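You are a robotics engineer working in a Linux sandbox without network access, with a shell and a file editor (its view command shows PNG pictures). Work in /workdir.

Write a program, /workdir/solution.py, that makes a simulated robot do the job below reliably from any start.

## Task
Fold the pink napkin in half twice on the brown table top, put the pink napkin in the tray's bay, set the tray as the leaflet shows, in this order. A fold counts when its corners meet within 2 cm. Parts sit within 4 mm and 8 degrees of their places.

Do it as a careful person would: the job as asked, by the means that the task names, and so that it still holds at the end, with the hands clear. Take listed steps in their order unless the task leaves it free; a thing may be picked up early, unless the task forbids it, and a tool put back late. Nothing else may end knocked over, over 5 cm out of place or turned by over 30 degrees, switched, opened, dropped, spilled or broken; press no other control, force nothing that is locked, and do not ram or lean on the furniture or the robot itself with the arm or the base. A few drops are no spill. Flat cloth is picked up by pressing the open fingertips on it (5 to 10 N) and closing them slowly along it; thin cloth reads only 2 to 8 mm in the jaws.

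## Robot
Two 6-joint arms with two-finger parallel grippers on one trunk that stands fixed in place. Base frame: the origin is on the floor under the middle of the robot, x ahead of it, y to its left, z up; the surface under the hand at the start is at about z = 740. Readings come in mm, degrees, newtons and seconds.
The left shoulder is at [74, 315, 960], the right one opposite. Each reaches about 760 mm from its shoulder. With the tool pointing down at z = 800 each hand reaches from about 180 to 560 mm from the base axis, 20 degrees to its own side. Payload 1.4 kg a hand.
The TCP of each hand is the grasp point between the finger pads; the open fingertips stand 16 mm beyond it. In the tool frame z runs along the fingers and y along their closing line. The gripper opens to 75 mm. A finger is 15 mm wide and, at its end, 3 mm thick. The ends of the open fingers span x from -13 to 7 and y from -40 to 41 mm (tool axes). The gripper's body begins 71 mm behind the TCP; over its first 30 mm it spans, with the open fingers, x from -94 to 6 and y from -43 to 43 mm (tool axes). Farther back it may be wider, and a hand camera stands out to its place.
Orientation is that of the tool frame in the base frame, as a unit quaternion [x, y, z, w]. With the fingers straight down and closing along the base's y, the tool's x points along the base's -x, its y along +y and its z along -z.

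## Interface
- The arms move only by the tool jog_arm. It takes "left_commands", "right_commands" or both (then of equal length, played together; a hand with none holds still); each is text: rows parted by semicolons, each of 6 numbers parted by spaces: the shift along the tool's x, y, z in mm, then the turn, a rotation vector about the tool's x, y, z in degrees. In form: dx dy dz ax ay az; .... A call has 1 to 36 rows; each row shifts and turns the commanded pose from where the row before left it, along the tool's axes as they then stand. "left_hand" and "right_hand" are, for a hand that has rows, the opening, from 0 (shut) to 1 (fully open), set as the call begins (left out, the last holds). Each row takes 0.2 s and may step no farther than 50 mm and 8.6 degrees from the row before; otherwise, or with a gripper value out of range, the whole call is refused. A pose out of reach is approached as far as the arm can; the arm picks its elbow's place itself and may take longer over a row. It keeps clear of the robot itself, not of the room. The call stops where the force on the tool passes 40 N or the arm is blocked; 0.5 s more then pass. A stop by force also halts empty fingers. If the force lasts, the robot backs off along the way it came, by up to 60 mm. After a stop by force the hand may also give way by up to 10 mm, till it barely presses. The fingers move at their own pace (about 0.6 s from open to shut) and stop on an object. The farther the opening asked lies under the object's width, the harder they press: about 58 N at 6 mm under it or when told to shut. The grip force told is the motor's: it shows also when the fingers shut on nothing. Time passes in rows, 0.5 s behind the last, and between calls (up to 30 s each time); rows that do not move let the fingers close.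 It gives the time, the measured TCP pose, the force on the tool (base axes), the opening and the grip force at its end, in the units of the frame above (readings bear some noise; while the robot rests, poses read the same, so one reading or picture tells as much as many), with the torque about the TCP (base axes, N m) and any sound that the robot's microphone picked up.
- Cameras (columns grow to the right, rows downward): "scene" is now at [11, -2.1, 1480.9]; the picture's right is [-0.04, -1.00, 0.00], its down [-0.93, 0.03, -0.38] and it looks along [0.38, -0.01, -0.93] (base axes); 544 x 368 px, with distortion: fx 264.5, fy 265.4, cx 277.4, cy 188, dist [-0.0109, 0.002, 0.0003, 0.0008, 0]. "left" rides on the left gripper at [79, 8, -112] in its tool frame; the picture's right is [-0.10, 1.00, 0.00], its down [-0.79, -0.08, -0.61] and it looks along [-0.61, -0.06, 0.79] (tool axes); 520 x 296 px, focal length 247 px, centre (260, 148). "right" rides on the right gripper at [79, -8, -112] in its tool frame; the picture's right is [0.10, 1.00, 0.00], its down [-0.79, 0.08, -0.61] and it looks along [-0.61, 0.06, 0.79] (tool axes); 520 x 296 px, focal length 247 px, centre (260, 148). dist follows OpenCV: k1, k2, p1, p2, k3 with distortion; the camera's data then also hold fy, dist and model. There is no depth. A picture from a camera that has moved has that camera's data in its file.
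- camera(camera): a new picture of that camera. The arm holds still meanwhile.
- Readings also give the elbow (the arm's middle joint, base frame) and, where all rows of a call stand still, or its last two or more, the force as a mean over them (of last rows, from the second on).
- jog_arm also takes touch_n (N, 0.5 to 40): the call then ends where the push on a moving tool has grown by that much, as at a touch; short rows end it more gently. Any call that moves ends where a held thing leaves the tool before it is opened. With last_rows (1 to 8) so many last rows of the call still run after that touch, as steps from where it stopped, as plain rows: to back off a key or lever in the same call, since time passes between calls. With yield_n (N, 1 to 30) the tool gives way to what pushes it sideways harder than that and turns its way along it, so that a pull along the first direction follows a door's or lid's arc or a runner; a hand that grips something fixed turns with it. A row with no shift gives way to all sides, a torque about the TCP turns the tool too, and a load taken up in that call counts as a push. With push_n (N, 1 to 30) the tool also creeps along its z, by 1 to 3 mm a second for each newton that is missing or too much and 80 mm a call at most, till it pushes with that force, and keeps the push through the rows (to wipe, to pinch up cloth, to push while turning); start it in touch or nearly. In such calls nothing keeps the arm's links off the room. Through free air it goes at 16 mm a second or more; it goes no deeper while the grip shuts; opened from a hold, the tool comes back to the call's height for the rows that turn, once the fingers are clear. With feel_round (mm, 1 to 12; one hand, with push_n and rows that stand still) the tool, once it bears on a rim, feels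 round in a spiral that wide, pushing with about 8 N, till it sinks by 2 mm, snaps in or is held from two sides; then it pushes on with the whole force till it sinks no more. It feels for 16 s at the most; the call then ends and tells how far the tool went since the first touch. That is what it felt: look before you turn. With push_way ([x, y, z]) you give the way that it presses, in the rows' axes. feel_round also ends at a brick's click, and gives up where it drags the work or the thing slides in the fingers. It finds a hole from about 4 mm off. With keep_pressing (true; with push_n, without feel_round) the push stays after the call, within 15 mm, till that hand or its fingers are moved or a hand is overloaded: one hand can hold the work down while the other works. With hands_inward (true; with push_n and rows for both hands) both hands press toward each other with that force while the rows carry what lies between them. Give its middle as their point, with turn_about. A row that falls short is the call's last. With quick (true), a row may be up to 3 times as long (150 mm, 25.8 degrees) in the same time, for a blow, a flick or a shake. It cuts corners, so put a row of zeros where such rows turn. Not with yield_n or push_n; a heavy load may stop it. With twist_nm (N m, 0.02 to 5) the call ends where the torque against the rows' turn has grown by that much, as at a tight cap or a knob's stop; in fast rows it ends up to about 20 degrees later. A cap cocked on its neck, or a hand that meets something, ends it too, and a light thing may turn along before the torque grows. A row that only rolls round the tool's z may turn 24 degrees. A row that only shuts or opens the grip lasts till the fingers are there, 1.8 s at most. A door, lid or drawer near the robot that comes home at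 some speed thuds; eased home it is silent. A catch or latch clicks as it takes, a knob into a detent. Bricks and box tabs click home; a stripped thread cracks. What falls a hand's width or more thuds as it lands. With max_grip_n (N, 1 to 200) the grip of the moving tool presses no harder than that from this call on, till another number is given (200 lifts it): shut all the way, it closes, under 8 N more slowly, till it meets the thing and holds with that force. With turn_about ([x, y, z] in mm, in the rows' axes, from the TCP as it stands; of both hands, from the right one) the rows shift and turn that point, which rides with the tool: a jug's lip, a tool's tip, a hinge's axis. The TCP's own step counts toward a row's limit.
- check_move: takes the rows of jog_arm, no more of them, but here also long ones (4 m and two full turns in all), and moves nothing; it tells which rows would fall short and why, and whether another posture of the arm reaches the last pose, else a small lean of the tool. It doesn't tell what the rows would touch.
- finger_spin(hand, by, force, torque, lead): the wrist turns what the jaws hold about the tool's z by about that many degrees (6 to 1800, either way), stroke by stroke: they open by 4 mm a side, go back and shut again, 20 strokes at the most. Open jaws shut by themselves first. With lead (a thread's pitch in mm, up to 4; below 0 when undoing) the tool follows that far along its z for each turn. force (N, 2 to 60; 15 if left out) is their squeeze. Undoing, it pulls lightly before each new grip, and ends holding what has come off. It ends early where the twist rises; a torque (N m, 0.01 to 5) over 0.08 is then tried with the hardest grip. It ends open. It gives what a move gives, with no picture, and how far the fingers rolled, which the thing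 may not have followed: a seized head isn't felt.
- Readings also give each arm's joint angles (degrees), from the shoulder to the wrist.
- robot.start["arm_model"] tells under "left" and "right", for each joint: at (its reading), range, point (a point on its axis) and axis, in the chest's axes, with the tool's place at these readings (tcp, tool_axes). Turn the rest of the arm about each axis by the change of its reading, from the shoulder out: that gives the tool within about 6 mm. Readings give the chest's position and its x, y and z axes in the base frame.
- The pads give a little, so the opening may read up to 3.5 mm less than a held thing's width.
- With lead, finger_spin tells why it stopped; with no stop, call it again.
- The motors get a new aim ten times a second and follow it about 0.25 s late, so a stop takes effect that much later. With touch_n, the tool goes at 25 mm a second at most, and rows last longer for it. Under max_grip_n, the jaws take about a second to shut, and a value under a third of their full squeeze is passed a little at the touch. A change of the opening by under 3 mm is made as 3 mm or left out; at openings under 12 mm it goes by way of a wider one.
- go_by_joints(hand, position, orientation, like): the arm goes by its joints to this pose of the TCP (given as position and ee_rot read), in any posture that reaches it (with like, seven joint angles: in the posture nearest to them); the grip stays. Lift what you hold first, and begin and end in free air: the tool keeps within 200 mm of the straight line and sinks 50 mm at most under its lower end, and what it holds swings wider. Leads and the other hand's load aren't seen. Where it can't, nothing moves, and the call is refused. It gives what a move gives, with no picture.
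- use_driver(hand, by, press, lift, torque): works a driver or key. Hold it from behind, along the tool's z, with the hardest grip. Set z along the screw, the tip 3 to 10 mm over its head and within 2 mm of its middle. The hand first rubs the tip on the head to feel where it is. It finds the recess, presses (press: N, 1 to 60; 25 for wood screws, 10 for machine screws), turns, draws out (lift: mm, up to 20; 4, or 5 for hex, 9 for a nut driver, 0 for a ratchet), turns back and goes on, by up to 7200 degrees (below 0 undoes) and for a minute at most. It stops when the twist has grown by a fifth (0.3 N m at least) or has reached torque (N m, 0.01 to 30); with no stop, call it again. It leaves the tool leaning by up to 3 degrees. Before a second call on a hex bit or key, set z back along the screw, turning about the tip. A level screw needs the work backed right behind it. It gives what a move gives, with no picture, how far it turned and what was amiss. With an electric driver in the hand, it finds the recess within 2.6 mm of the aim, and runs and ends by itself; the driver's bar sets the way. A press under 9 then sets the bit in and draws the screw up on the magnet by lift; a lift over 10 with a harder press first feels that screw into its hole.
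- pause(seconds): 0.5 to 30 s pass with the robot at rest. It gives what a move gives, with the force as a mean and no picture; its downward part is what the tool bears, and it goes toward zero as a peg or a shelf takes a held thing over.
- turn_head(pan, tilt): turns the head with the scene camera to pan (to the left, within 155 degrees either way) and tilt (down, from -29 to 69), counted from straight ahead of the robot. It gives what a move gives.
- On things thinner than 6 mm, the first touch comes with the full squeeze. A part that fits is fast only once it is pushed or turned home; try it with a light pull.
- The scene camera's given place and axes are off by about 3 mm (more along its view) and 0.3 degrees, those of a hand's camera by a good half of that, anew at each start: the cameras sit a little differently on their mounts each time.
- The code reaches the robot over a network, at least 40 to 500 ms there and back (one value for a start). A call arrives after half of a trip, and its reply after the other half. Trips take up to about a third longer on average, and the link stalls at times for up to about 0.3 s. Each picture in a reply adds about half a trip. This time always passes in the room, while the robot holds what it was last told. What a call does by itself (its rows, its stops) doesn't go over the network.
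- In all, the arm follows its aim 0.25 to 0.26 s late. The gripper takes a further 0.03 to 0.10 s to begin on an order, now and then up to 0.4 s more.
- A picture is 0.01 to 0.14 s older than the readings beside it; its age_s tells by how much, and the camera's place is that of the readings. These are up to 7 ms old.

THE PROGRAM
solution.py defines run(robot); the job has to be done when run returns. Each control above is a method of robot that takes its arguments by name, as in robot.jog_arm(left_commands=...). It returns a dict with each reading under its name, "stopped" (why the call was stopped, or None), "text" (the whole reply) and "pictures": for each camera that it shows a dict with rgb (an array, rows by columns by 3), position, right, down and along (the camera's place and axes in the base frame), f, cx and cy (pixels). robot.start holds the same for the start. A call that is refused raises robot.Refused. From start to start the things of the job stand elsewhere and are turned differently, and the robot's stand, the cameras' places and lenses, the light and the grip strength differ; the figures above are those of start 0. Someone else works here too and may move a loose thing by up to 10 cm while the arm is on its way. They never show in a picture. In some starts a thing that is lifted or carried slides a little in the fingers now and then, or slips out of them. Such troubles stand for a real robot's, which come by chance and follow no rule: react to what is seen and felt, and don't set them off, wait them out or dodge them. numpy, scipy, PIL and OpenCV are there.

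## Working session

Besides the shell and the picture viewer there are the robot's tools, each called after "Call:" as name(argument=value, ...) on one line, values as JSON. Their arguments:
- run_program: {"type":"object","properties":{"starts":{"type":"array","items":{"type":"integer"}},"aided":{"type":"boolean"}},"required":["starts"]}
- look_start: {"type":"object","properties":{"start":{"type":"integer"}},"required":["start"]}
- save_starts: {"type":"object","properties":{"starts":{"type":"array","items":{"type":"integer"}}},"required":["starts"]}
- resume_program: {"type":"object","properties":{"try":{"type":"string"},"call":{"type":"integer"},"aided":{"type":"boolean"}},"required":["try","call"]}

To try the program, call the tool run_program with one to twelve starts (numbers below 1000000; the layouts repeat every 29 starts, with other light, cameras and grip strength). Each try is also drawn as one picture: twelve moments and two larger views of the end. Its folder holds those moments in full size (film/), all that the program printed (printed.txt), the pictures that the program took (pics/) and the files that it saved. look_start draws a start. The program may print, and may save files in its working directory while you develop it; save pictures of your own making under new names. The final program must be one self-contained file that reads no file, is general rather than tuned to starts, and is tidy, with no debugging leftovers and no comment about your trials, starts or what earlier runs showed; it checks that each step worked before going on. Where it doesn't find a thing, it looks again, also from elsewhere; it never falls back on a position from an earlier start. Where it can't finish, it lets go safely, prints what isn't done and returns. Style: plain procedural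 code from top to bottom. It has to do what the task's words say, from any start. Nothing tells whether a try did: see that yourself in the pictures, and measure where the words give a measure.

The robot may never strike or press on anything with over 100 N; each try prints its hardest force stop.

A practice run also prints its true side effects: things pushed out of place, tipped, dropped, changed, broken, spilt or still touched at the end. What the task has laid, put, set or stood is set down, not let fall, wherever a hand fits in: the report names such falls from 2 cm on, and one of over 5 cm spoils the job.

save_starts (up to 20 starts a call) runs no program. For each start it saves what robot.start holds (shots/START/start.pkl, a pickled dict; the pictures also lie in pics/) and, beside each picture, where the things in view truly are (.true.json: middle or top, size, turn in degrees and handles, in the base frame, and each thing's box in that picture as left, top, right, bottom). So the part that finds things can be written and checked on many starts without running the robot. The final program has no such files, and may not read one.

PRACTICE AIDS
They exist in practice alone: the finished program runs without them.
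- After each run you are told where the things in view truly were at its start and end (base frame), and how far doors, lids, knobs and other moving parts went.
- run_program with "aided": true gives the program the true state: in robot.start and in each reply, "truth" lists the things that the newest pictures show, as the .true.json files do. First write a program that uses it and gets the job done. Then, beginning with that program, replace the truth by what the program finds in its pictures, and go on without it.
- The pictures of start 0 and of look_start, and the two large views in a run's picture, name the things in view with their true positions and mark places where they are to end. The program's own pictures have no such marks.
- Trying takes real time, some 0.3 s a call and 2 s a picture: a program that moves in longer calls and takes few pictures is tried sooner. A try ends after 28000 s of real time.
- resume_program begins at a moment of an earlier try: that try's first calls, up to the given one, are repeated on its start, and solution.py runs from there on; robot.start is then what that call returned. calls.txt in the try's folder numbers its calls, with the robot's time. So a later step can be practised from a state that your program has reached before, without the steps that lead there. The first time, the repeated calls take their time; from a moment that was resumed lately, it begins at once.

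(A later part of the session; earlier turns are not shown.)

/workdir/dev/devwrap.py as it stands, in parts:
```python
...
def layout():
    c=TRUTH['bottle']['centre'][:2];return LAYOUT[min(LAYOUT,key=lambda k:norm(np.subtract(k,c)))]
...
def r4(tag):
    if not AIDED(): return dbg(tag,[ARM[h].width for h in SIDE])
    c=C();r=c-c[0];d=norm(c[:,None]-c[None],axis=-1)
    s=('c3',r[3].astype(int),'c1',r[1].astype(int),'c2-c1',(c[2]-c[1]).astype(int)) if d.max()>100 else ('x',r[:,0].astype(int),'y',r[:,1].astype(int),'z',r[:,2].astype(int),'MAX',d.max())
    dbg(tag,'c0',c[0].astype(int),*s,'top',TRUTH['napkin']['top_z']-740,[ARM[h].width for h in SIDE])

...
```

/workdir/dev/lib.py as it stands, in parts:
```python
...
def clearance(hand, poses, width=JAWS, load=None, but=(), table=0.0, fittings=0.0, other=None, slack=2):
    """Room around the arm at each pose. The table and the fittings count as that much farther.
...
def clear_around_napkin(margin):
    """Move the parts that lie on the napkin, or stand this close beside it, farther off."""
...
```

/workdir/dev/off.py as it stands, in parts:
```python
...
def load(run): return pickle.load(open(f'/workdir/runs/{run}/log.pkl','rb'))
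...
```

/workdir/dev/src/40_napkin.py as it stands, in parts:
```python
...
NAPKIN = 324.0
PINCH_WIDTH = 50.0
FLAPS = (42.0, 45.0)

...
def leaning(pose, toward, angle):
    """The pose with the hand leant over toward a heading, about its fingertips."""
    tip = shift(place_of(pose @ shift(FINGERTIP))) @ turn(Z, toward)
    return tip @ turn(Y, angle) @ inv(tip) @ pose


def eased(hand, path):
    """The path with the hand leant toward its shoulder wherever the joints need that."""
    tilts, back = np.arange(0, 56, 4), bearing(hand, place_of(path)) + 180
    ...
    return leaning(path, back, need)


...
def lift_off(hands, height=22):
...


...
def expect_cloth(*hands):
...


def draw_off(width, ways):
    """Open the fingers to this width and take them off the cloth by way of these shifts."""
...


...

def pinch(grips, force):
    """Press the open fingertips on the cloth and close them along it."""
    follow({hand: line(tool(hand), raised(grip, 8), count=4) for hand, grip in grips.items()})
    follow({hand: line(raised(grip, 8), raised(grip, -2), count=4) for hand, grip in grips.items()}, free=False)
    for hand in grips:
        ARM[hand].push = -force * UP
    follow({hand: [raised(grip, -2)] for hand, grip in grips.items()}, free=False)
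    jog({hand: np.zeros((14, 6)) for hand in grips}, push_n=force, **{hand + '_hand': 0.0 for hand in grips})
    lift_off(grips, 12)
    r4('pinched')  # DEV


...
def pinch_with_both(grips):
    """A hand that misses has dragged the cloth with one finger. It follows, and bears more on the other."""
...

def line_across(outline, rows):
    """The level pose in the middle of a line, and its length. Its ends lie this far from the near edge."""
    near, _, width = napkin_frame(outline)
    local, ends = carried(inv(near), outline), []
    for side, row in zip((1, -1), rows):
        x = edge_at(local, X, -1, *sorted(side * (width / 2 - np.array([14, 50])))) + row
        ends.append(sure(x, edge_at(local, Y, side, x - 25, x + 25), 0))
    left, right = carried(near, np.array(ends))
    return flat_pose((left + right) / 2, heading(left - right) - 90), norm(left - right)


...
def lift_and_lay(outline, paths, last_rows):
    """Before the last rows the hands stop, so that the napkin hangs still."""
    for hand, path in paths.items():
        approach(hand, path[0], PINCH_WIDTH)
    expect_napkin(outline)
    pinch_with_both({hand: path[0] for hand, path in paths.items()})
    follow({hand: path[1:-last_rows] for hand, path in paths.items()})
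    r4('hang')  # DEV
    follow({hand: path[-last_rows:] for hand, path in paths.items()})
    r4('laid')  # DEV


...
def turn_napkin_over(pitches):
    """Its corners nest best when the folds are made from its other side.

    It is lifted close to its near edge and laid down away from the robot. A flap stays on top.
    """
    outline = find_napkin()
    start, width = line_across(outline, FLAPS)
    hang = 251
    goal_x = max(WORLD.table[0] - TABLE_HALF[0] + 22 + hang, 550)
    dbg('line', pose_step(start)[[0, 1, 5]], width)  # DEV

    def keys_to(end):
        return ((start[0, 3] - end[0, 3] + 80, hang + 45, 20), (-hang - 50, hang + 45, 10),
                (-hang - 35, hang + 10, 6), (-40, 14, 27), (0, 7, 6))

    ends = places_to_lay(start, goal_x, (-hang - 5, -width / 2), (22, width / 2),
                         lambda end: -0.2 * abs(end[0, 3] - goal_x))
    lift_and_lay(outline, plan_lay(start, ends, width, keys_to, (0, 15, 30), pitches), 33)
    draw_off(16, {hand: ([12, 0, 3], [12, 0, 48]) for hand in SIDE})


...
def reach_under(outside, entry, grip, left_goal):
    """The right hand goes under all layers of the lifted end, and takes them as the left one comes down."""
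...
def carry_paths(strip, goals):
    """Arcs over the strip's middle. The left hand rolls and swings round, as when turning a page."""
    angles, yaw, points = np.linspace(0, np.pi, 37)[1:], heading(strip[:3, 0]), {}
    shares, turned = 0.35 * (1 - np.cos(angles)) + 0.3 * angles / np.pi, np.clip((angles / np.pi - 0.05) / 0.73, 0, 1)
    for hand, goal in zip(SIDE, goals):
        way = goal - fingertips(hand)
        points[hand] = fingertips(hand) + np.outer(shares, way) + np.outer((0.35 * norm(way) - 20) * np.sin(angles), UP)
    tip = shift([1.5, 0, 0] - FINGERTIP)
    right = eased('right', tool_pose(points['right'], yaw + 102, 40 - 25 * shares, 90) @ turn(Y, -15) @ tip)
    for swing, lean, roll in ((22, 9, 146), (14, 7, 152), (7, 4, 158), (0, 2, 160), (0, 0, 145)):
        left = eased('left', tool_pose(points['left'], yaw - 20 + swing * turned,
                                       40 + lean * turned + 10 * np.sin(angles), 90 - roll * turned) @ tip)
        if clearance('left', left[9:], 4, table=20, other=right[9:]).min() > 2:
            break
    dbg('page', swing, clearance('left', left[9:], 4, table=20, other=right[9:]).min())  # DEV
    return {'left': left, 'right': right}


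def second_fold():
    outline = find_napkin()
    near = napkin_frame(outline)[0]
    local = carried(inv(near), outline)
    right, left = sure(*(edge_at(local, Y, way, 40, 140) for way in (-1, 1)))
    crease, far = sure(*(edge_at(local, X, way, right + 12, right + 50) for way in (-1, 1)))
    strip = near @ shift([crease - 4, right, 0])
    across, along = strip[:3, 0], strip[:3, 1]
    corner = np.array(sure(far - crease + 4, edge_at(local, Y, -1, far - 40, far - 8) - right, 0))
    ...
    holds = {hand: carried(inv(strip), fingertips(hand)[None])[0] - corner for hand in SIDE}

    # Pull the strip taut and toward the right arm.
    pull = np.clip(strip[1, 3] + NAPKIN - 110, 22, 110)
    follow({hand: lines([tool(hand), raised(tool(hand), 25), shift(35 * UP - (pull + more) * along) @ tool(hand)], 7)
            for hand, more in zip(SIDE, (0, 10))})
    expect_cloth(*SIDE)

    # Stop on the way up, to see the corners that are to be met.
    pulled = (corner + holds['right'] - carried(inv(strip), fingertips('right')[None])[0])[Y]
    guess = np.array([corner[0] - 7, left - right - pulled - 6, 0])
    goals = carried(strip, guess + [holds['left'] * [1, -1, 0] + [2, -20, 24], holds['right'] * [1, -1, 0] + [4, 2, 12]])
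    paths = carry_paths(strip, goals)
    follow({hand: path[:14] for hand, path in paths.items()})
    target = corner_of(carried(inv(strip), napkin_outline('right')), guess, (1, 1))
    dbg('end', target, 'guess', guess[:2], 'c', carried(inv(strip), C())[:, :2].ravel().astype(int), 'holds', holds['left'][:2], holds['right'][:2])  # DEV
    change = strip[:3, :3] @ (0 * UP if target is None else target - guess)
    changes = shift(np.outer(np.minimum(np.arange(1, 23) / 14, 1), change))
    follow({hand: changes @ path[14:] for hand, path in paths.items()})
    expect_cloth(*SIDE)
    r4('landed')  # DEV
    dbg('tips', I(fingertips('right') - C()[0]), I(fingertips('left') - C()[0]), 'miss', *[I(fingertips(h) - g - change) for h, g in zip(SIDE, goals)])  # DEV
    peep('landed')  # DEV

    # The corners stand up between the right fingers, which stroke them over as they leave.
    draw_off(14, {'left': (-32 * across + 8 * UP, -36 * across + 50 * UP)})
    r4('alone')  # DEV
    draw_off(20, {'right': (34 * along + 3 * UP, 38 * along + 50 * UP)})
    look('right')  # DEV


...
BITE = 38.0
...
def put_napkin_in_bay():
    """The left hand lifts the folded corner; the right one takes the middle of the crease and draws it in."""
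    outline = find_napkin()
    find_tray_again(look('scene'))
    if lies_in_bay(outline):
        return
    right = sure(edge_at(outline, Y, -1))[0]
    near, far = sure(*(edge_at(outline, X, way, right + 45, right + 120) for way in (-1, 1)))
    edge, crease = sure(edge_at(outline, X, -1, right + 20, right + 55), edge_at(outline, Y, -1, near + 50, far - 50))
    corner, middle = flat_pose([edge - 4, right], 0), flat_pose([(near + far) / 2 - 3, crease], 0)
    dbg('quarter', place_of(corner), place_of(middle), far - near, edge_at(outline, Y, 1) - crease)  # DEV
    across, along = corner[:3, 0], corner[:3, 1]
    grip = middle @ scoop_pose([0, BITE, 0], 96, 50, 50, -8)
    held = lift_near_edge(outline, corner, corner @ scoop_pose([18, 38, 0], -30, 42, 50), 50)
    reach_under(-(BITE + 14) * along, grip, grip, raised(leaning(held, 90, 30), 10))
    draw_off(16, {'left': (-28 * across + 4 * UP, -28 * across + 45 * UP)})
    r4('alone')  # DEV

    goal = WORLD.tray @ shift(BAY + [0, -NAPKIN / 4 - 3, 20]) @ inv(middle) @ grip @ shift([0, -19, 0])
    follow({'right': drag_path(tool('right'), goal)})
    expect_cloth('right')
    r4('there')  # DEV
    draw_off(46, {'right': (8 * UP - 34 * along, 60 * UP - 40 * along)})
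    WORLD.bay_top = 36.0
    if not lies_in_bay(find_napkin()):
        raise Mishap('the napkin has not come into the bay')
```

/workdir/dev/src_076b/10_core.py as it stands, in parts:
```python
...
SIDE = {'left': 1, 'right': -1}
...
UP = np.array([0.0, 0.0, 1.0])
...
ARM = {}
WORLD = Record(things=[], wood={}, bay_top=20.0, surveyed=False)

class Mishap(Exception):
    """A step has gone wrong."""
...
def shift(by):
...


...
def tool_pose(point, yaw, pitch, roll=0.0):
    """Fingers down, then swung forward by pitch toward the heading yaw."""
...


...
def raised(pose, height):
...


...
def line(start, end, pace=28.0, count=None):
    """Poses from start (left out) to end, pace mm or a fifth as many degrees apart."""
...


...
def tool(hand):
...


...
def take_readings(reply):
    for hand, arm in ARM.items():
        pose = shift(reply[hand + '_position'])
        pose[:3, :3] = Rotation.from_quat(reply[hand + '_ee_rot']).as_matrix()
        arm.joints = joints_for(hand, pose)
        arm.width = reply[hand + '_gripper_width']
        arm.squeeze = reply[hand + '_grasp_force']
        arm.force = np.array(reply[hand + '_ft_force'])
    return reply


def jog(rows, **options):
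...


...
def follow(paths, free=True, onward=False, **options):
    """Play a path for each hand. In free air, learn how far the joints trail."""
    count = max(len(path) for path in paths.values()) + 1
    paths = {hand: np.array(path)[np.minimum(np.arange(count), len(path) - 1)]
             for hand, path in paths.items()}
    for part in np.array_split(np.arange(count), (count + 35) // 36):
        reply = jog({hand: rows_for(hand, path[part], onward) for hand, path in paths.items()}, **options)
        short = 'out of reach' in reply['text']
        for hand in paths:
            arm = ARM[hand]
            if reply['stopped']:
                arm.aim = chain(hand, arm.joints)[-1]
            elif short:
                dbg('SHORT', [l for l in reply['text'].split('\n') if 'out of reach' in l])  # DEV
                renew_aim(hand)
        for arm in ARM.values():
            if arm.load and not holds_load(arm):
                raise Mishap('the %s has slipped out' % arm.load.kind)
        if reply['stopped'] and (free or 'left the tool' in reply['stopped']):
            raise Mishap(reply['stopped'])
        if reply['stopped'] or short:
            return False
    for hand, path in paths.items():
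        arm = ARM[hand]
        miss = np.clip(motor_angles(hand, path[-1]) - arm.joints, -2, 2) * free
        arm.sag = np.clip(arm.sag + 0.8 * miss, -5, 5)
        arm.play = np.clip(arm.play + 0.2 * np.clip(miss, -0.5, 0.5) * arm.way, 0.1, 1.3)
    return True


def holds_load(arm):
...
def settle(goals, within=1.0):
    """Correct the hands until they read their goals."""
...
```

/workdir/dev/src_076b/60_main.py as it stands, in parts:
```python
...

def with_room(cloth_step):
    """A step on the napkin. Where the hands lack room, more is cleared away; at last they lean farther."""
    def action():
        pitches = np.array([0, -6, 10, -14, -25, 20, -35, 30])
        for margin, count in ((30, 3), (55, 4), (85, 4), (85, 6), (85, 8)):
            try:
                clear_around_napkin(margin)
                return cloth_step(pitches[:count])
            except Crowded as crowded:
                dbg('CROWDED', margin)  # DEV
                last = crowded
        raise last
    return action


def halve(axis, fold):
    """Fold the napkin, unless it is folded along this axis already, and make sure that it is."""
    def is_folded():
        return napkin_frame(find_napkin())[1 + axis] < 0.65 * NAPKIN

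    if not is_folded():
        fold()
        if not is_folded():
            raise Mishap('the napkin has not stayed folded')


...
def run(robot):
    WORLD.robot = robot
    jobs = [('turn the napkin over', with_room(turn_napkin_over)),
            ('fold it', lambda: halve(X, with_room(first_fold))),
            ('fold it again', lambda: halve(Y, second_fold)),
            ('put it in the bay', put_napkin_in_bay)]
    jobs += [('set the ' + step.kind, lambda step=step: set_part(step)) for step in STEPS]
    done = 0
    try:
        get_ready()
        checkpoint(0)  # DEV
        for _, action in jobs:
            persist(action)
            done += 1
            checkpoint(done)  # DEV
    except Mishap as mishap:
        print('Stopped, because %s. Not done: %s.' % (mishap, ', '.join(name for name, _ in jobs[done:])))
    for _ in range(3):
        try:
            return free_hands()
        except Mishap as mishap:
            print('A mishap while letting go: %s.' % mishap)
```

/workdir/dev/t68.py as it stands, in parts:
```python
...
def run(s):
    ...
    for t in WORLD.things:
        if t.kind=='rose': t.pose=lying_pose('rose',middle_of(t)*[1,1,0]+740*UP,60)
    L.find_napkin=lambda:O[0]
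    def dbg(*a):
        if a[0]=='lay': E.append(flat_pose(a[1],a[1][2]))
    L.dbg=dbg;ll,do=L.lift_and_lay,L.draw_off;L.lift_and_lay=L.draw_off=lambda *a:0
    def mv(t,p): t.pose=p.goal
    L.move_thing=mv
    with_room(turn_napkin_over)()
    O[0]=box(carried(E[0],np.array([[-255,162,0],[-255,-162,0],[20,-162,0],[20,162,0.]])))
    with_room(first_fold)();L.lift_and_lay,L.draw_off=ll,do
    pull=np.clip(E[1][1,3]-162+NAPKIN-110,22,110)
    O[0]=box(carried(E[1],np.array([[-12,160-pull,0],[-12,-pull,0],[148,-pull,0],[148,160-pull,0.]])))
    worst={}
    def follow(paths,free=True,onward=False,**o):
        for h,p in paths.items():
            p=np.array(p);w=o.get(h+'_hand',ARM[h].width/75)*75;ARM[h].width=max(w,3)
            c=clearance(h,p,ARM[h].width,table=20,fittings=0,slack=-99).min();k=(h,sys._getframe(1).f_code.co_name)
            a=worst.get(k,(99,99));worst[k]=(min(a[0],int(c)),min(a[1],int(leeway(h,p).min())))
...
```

```bash
cd /workdir/dev; python3 - <<'E'
import re
p='src/40_napkin.py';s=open(p).read()
a=s.index("def pinch(grips, force):");b=s.index("def line_across(")
s=s[:a]+'''def pinch(grips):
    """Press the open fingertips on the cloth, rock them until both bear on it, and close them along it."""
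    follow({hand: line(tool(hand), raised(grip, 8), count=4) for hand, grip in grips.items()})
    follow({hand: line(raised(grip, 8), raised(grip, -2), count=4) for hand, grip in grips.items()}, free=False)
    poses = {hand: raised(grip, -2) for hand, grip in grips.items()}
    for hand in grips:
        ARM[hand].push = -PINCH_FORCE * UP
    for attempt in range(5):
        follow({hand: [pose] for hand, pose in poses.items()}, free=False, onward=attempt > 0)
        dbg('  rock', *['%s %.2f %d' % (hand[0], ARM[hand].torque[Y], ARM[hand].force[Z]) for hand in grips])  # DEV
        poses = {hand: leaning(pose, 0, 5.5 * ARM[hand].torque[Y]) for hand, pose in poses.items()
                 if abs(ARM[hand].torque[Y]) > 0.12}
        if not poses:
            break
    jog({hand: np.zeros((14, 6)) for hand in grips}, push_n=PINCH_FORCE, **{hand + '_hand': 0.0 for hand in grips})
    lift_off(grips, 12)
    r4('pinched')  # DEV
    expect_cloth(*grips)


'''+s[b:]
s=s.replace("PINCH_WIDTH = 50.0\n","PINCH_WIDTH, PINCH_FORCE = 50.0, 8.0\n")
s=s.replace("""    pinch_with_both({hand: path[0] for hand, path in paths.items()})
""","""    # A pinch that misses rumples the napkin. Turning it over and back again makes it lie smooth.
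    WORLD.turns_due = WORLD.turns_due or 2
    pinch({hand: path[0] for hand, path in paths.items()})
""")
s=s.replace("""    draw_off(16, {hand: ([12, 0, 3], [12, 0, 48]) for hand in SIDE})
""","""    WORLD.turns_due -= 1
    draw_off(16, {hand: ([12, 0, 3], [12, 0, 48]) for hand in SIDE})
""")
a=s.index("    for swing, lean, roll in ((22, 9, 146)");b=s.index("def second_fold")
s=s[:a]+'''    lefts = [eased('left', tool_pose(points['left'], yaw - 20 + swing * turned,
                                     40 + lean * turned + 10 * np.sin(angles), 90 - roll * turned) @ tip)
             for swing, lean, roll in ((22, 9, 146), (14, 7, 152), (7, 4, 158), (0, 2, 160), (0, 0, 145))]
    rooms = [min(clearance('left', left[9:], 4, table=20, other=right[9:]).min(), 2) for left in lefts]
    dbg('page', np.array(rooms, float))  # DEV
    return {'left': lefts[np.argmax(rooms)], 'right': right}


'''+s[b:]
s=s.replace("[1, -1, 0] + [2, -20, 24], holds['right'] * [1, -1, 0] + [4, 2, 12]])","[1, -1, 0] + [-4, -32, 24], holds['right'] * [1, -1, 0] + [-1, -6, 12]])")
s=s.replace("""    change = strip[:3, :3] @ (0 * UP if target is None else target - guess)
""","""    seen = 0 * UP if target is None else target - guess
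    change = strip[:3, :3] @ (seen - np.clip([0.5, 0.7, 0] * seen, -8, 8))
""")
s=s.replace("    # Stop on the way up, to see the corners that are to be met.\n","    # Stop on the way up, to see the corners that are to be met. Small differences count only in part.\n")
s=s.replace("""    r4('alone')  # DEV
    draw_off(20, {'right'""","""    settle({'right': ARM['right'].goal}, 2.5)
    r4('alone')  # DEV
    draw_off(20, {'right'""")
s=s.replace("reach_under(-(BITE + 14) * along, grip, grip,","reach_under(-(BITE + 14) * along, shift(-16 * across) @ grip, grip,")
open(p,'w').write(s)

p='src/10_core.py';s=open(p).read()
s=s.replace("""        arm.force = np.array(reply[hand + '_ft_force'])
""","""        arm.force = np.array(reply[hand + '_ft_force'])
        arm.torque = np.array(reply[hand + '_ft_torque'])
""")
s=s.replace("""        for arm in ARM.values():
            if arm.load and not holds_load(arm):
                raise Mishap('the %s has slipped out' % arm.load.kind)
        if reply['stopped'] and (free or 'left the tool' in reply['stopped']):
""","""        for arm in ARM.values():
            if arm.load and (not holds_load(arm) or 'left the tool' in (reply['stopped'] or '')):
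                raise Mishap('the %s has slipped out' % arm.load.kind)
        if reply['stopped'] and free:
""")
s=s.replace("bay_top=20.0, surveyed=False)","bay_top=20.0, surveyed=False, turns_due=1)")
open(p,'w').write(s)

p='src/60_main.py';s=open(p).read()
a=s.index("def with_room(");b=s.index("def halve(")
s=s[:a]+'''def with_room(cloth_step):
    """Do a step on the napkin. Where the hands lack room, more is cleared away; at last they lean farther."""
    pitches = np.array([0, -6, 10, -14, -25, 20, -35, 30])
    for margin, count in ((30, 3), (55, 4), (85, 4), (85, 6), (85, 8)):
        try:
            clear_around_napkin(margin)
            return cloth_step(pitches[:count])
        except Crowded as crowded:
            dbg('CROWDED', margin)  # DEV
            last = crowded
    raise last


def lay_napkin_out():
    while WORLD.turns_due:
        with_room(turn_napkin_over)


def fold_once():
    lay_napkin_out()
    with_room(first_fold)


'''+s[b:]
s=s.replace("('turn the napkin over', with_room(turn_napkin_over))","('lay the napkin out', lay_napkin_out)").replace("halve(X, with_room(first_fold))","halve(X, fold_once)")
open(p,'w').write(s)
E
grep -n "arm.force\|\.force" src/*.py; ./build.sh; sed -i 's/with_room(turn_napkin_over)()/with_room(turn_napkin_over)/;s/with_room(first_fold)()/with_room(first_fold)/' t68.py t14.py; time python3 t68.py; python3 t77.py
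```

```text
src/10_core.py:193:        arm.force = np.array(reply[hand + '_ft_force'])
src/40_napkin.py:139:        dbg('  rock', *['%s %.2f %d' % (hand[0], ARM[hand].torque[Y], ARM[hand].force[Z]) for hand in grips])  # DEV
0 [ 400. -225.] [] {('left', 'reach_under'): (6, 11), ('left', 'draw_off'): (-11, 7), ('right', 'draw_off'): (-3, 24)}
1 [ 350. -325.] [] {('left', 'draw_off'): (-10, 17), ('right', 'draw_off'): (-3, 7)}
2 [ 450. -375.] [] {('left', 'reach_under'): (2, 20), ('left', 'draw_off'): (-10, 18), ('right', 'draw_off'): (-2, 13)}
3 [ 350. -275.] [] {('left', 'draw_off'): (-10, 14), ('right', 'draw_off'): (-3, 16)}
4 [ 500. -325.] [] {('left', 'draw_off'): (-10, 17), ('right', 'draw_off'): (-3, 12)}
5 [ 400. -375.] [] {('left', 'draw_off'): (-10, 17), ('right', 'draw_off'): (-2, 12)}
6 [ 500. -275.] [] {('left', 'draw_off'): (-10, 16), ('right', 'draw_off'): (-3, 1)}
7 [ 450. -225.] [] {('left', 'draw_off'): (-11, 8), ('right', 'draw_off'): (-3, 20)}
8 [ 500. -325.] [] {('left', 'draw_off'): (-10, 17), ('right', 'draw_off'): (-3, 12)}
9 [ 450. -425.] [] {('left', 'draw_off'): (-6, 26), ('right', 'draw_off'): (0, 8)}
10 [ 450. -425.] [] {('left', 'draw_off'): (-6, 26), ('right', 'draw_off'): (0, 8)}
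11 [ 400. -275.] [] {('left', 'draw_off'): (-10, 15), ('right', 'draw_off'): (-3, 14)}
12 [ 500. -375.] [] {('left', 'glide'): (-15, 27), ('left', 'reach_under'): (-14, 20), ('left', 'draw_off'): (-10, 18), ('right', 'draw_off'): (-2, 13)}
13 [ 450. -375.] [] {('left', 'draw_off'): (-10, 18), ('right', 'draw_off'): (-2, 13)}
14 [ 500. -425.] [] {('left', 'draw_off'): (-5, 26), ('right', 'draw_off'): (0, 14)}
15 [ 350. -325.] [] {('left', 'travel'): (6, 22), ('left', '<lambda>'): (6, 44), ('left', 'reach_under'): (-4, 17), ('left', 'draw_off'): (-13, 15), ('right', 'draw_off'): (-3, 7)}
16 [ 500. -325.] [] {('left', 'draw_off'): (-10, 17), ('right', 'draw_off'): (-3, 12)}
17 [ 400. -425.] [] {('left', 'draw_off'): (-6, 26), ('right', 'draw_off'): (-1, 13)}
18 [ 500. -325.] [] {('left', 'draw_off'): (-10, 17), ('right', 'draw_off'): (-3, 12)}
19 [ 400. -425.] [] {('left', 'glide'): (0, 34), ('left', 'reach_under'): (0, 29), ('left', 'draw_off'): (-8, 27), ('right', 'draw_off'): (-1, 13)}
20 [ 450. -275.] [] {('left', 'draw_off'): (-9, 16), ('right', 'draw_off'): (-3, 9)}
21 [ 500. -325.] [] {('left', 'draw_off'): (-10, 17), ('right', 'draw_off'): (-3, 12)}
22 [ 500. -225.] [] {('left', 'reach_under'): (6, 11), ('left', 'draw_off'): (-11, 7), ('right', 'draw_off'): (-3, 14)}
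23 [ 400. -425.] [] {('left', 'draw_off'): (-6, 26), ('right', 'draw_off'): (-1, 13)}
24 [ 450. -375.] [] {('left', 'reach_under'): (4, 21), ('left', 'draw_off'): (-10, 18), ('right', 'draw_off'): (-2, 13)}
25 [ 400. -325.] [] {('left', 'draw_off'): (-10, 17), ('right', 'draw_off'): (-3, 4)}
26 [ 400. -375.] [] {('left', 'glide'): (7, 27), ('left', 'reach_under'): (4, 20), ('left', 'draw_off'): (-10, 18), ('right', 'draw_off'): (-2, 12)}
27 [ 350. -375.] [] {('left', 'travel'): (6, 22), ('left', '<lambda>'): (6, 46), ('left', 'reach_under'): (-3, 19), ('left', 'draw_off'): (-12, 17), ('right', 'draw_off'): (-3, 10)}
28 [ 500. -275.] [] {('left', 'draw_off'): (-10, 15), ('right', 'draw_off'): (-3, 1)}
page [ 2.   2.   2.   2.  -2.2]
    368 0 -270 [38. 26. 25. 19.  8. 18. 24. 20.  9.] [8, 41] [37, 27]
page [ 2.   2.   2.   2.  -2.2]
    368 0 -215 [38. 26. 25. 19.  8. 18. 24. 20.  9.] [22, 21] [34, 28]
page [-28.6   2.    2.    2.   -2.2]
    360 5 -270 [49. 35. 32. 24. 16. 27. 30. 23. 12.] [9, 37] [17, 28]
page [ 2.   2.   2.   2.  -2.2]
    360 5 -215 [38. 26. 25. 19.  8. 18. 24. 20.  9.] [10, 33] [12, 28]
page [ 2.   2.   2.   2.  -2.2]
    376 -4 -270 [38. 26. 25. 19.  8. 18. 24. 20.  9.] [15, 32] [37, 21]
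page [-1.3 -0.4  1.2  2.  -2.9]
    376 -4 -215 [38. 27. 28. 21. 17. 28. 31. 22.  9.] [37, 24] [39, 28]
page [ 2.   2.   2.   2.  -2.2]
    352 0 -270 [38. 26. 25. 19.  8. 18. 24. 20.  9.] [14, 43] [26, 27]
page [ 2.   2.   2.   2.  -2.2]
    352 0 -215 [38. 26. 25. 19.  8. 18. 24. 20.  9.] [20, 31] [24, 28]
page [-53.9 -14.6   2.    2.   -2.2]
    352 6 -270 [49. 36. 34. 24. 19. 30. 32. 23. 10.] [9, 38] [7, 28]
page [-24.6   2.    2.    2.   -2.2]
    352 6 -215 [38. 26. 27. 20. 12. 24. 27. 22. 11.] [12, 38] [7, 28]
real	2m47.620s
user	5m3.681s
sys	0m11.321s
```

```bash
cd /workdir/dev; sed -i "s/arm.force = np.array(reply\[hand + '_ft_force'\])/&  # DEV/" src/10_core.py; cat > v2.py <<'E'
_pinch=pinch;_ff=first_fold;FORCE=[None]
def first_fold(p):
    if FORCE[0] is None: FORCE[0]={4:('right',10),12:('left',-3.5)}.get(layout(),0)
    return _ff(p)
def pinch(grips):
    if FORCE[0]:
        h,a=FORCE[0];FORCE[0]=0;dbg('VAR forced',h,a)
        grips=dict(grips);grips[h]=leaning(grips[h],0,a)
    _pinch(grips)
E
./exp.sh "" v2.py "PEEP=True;CAP=1500"; cp -r src src_078
```

```text
(no output)
```

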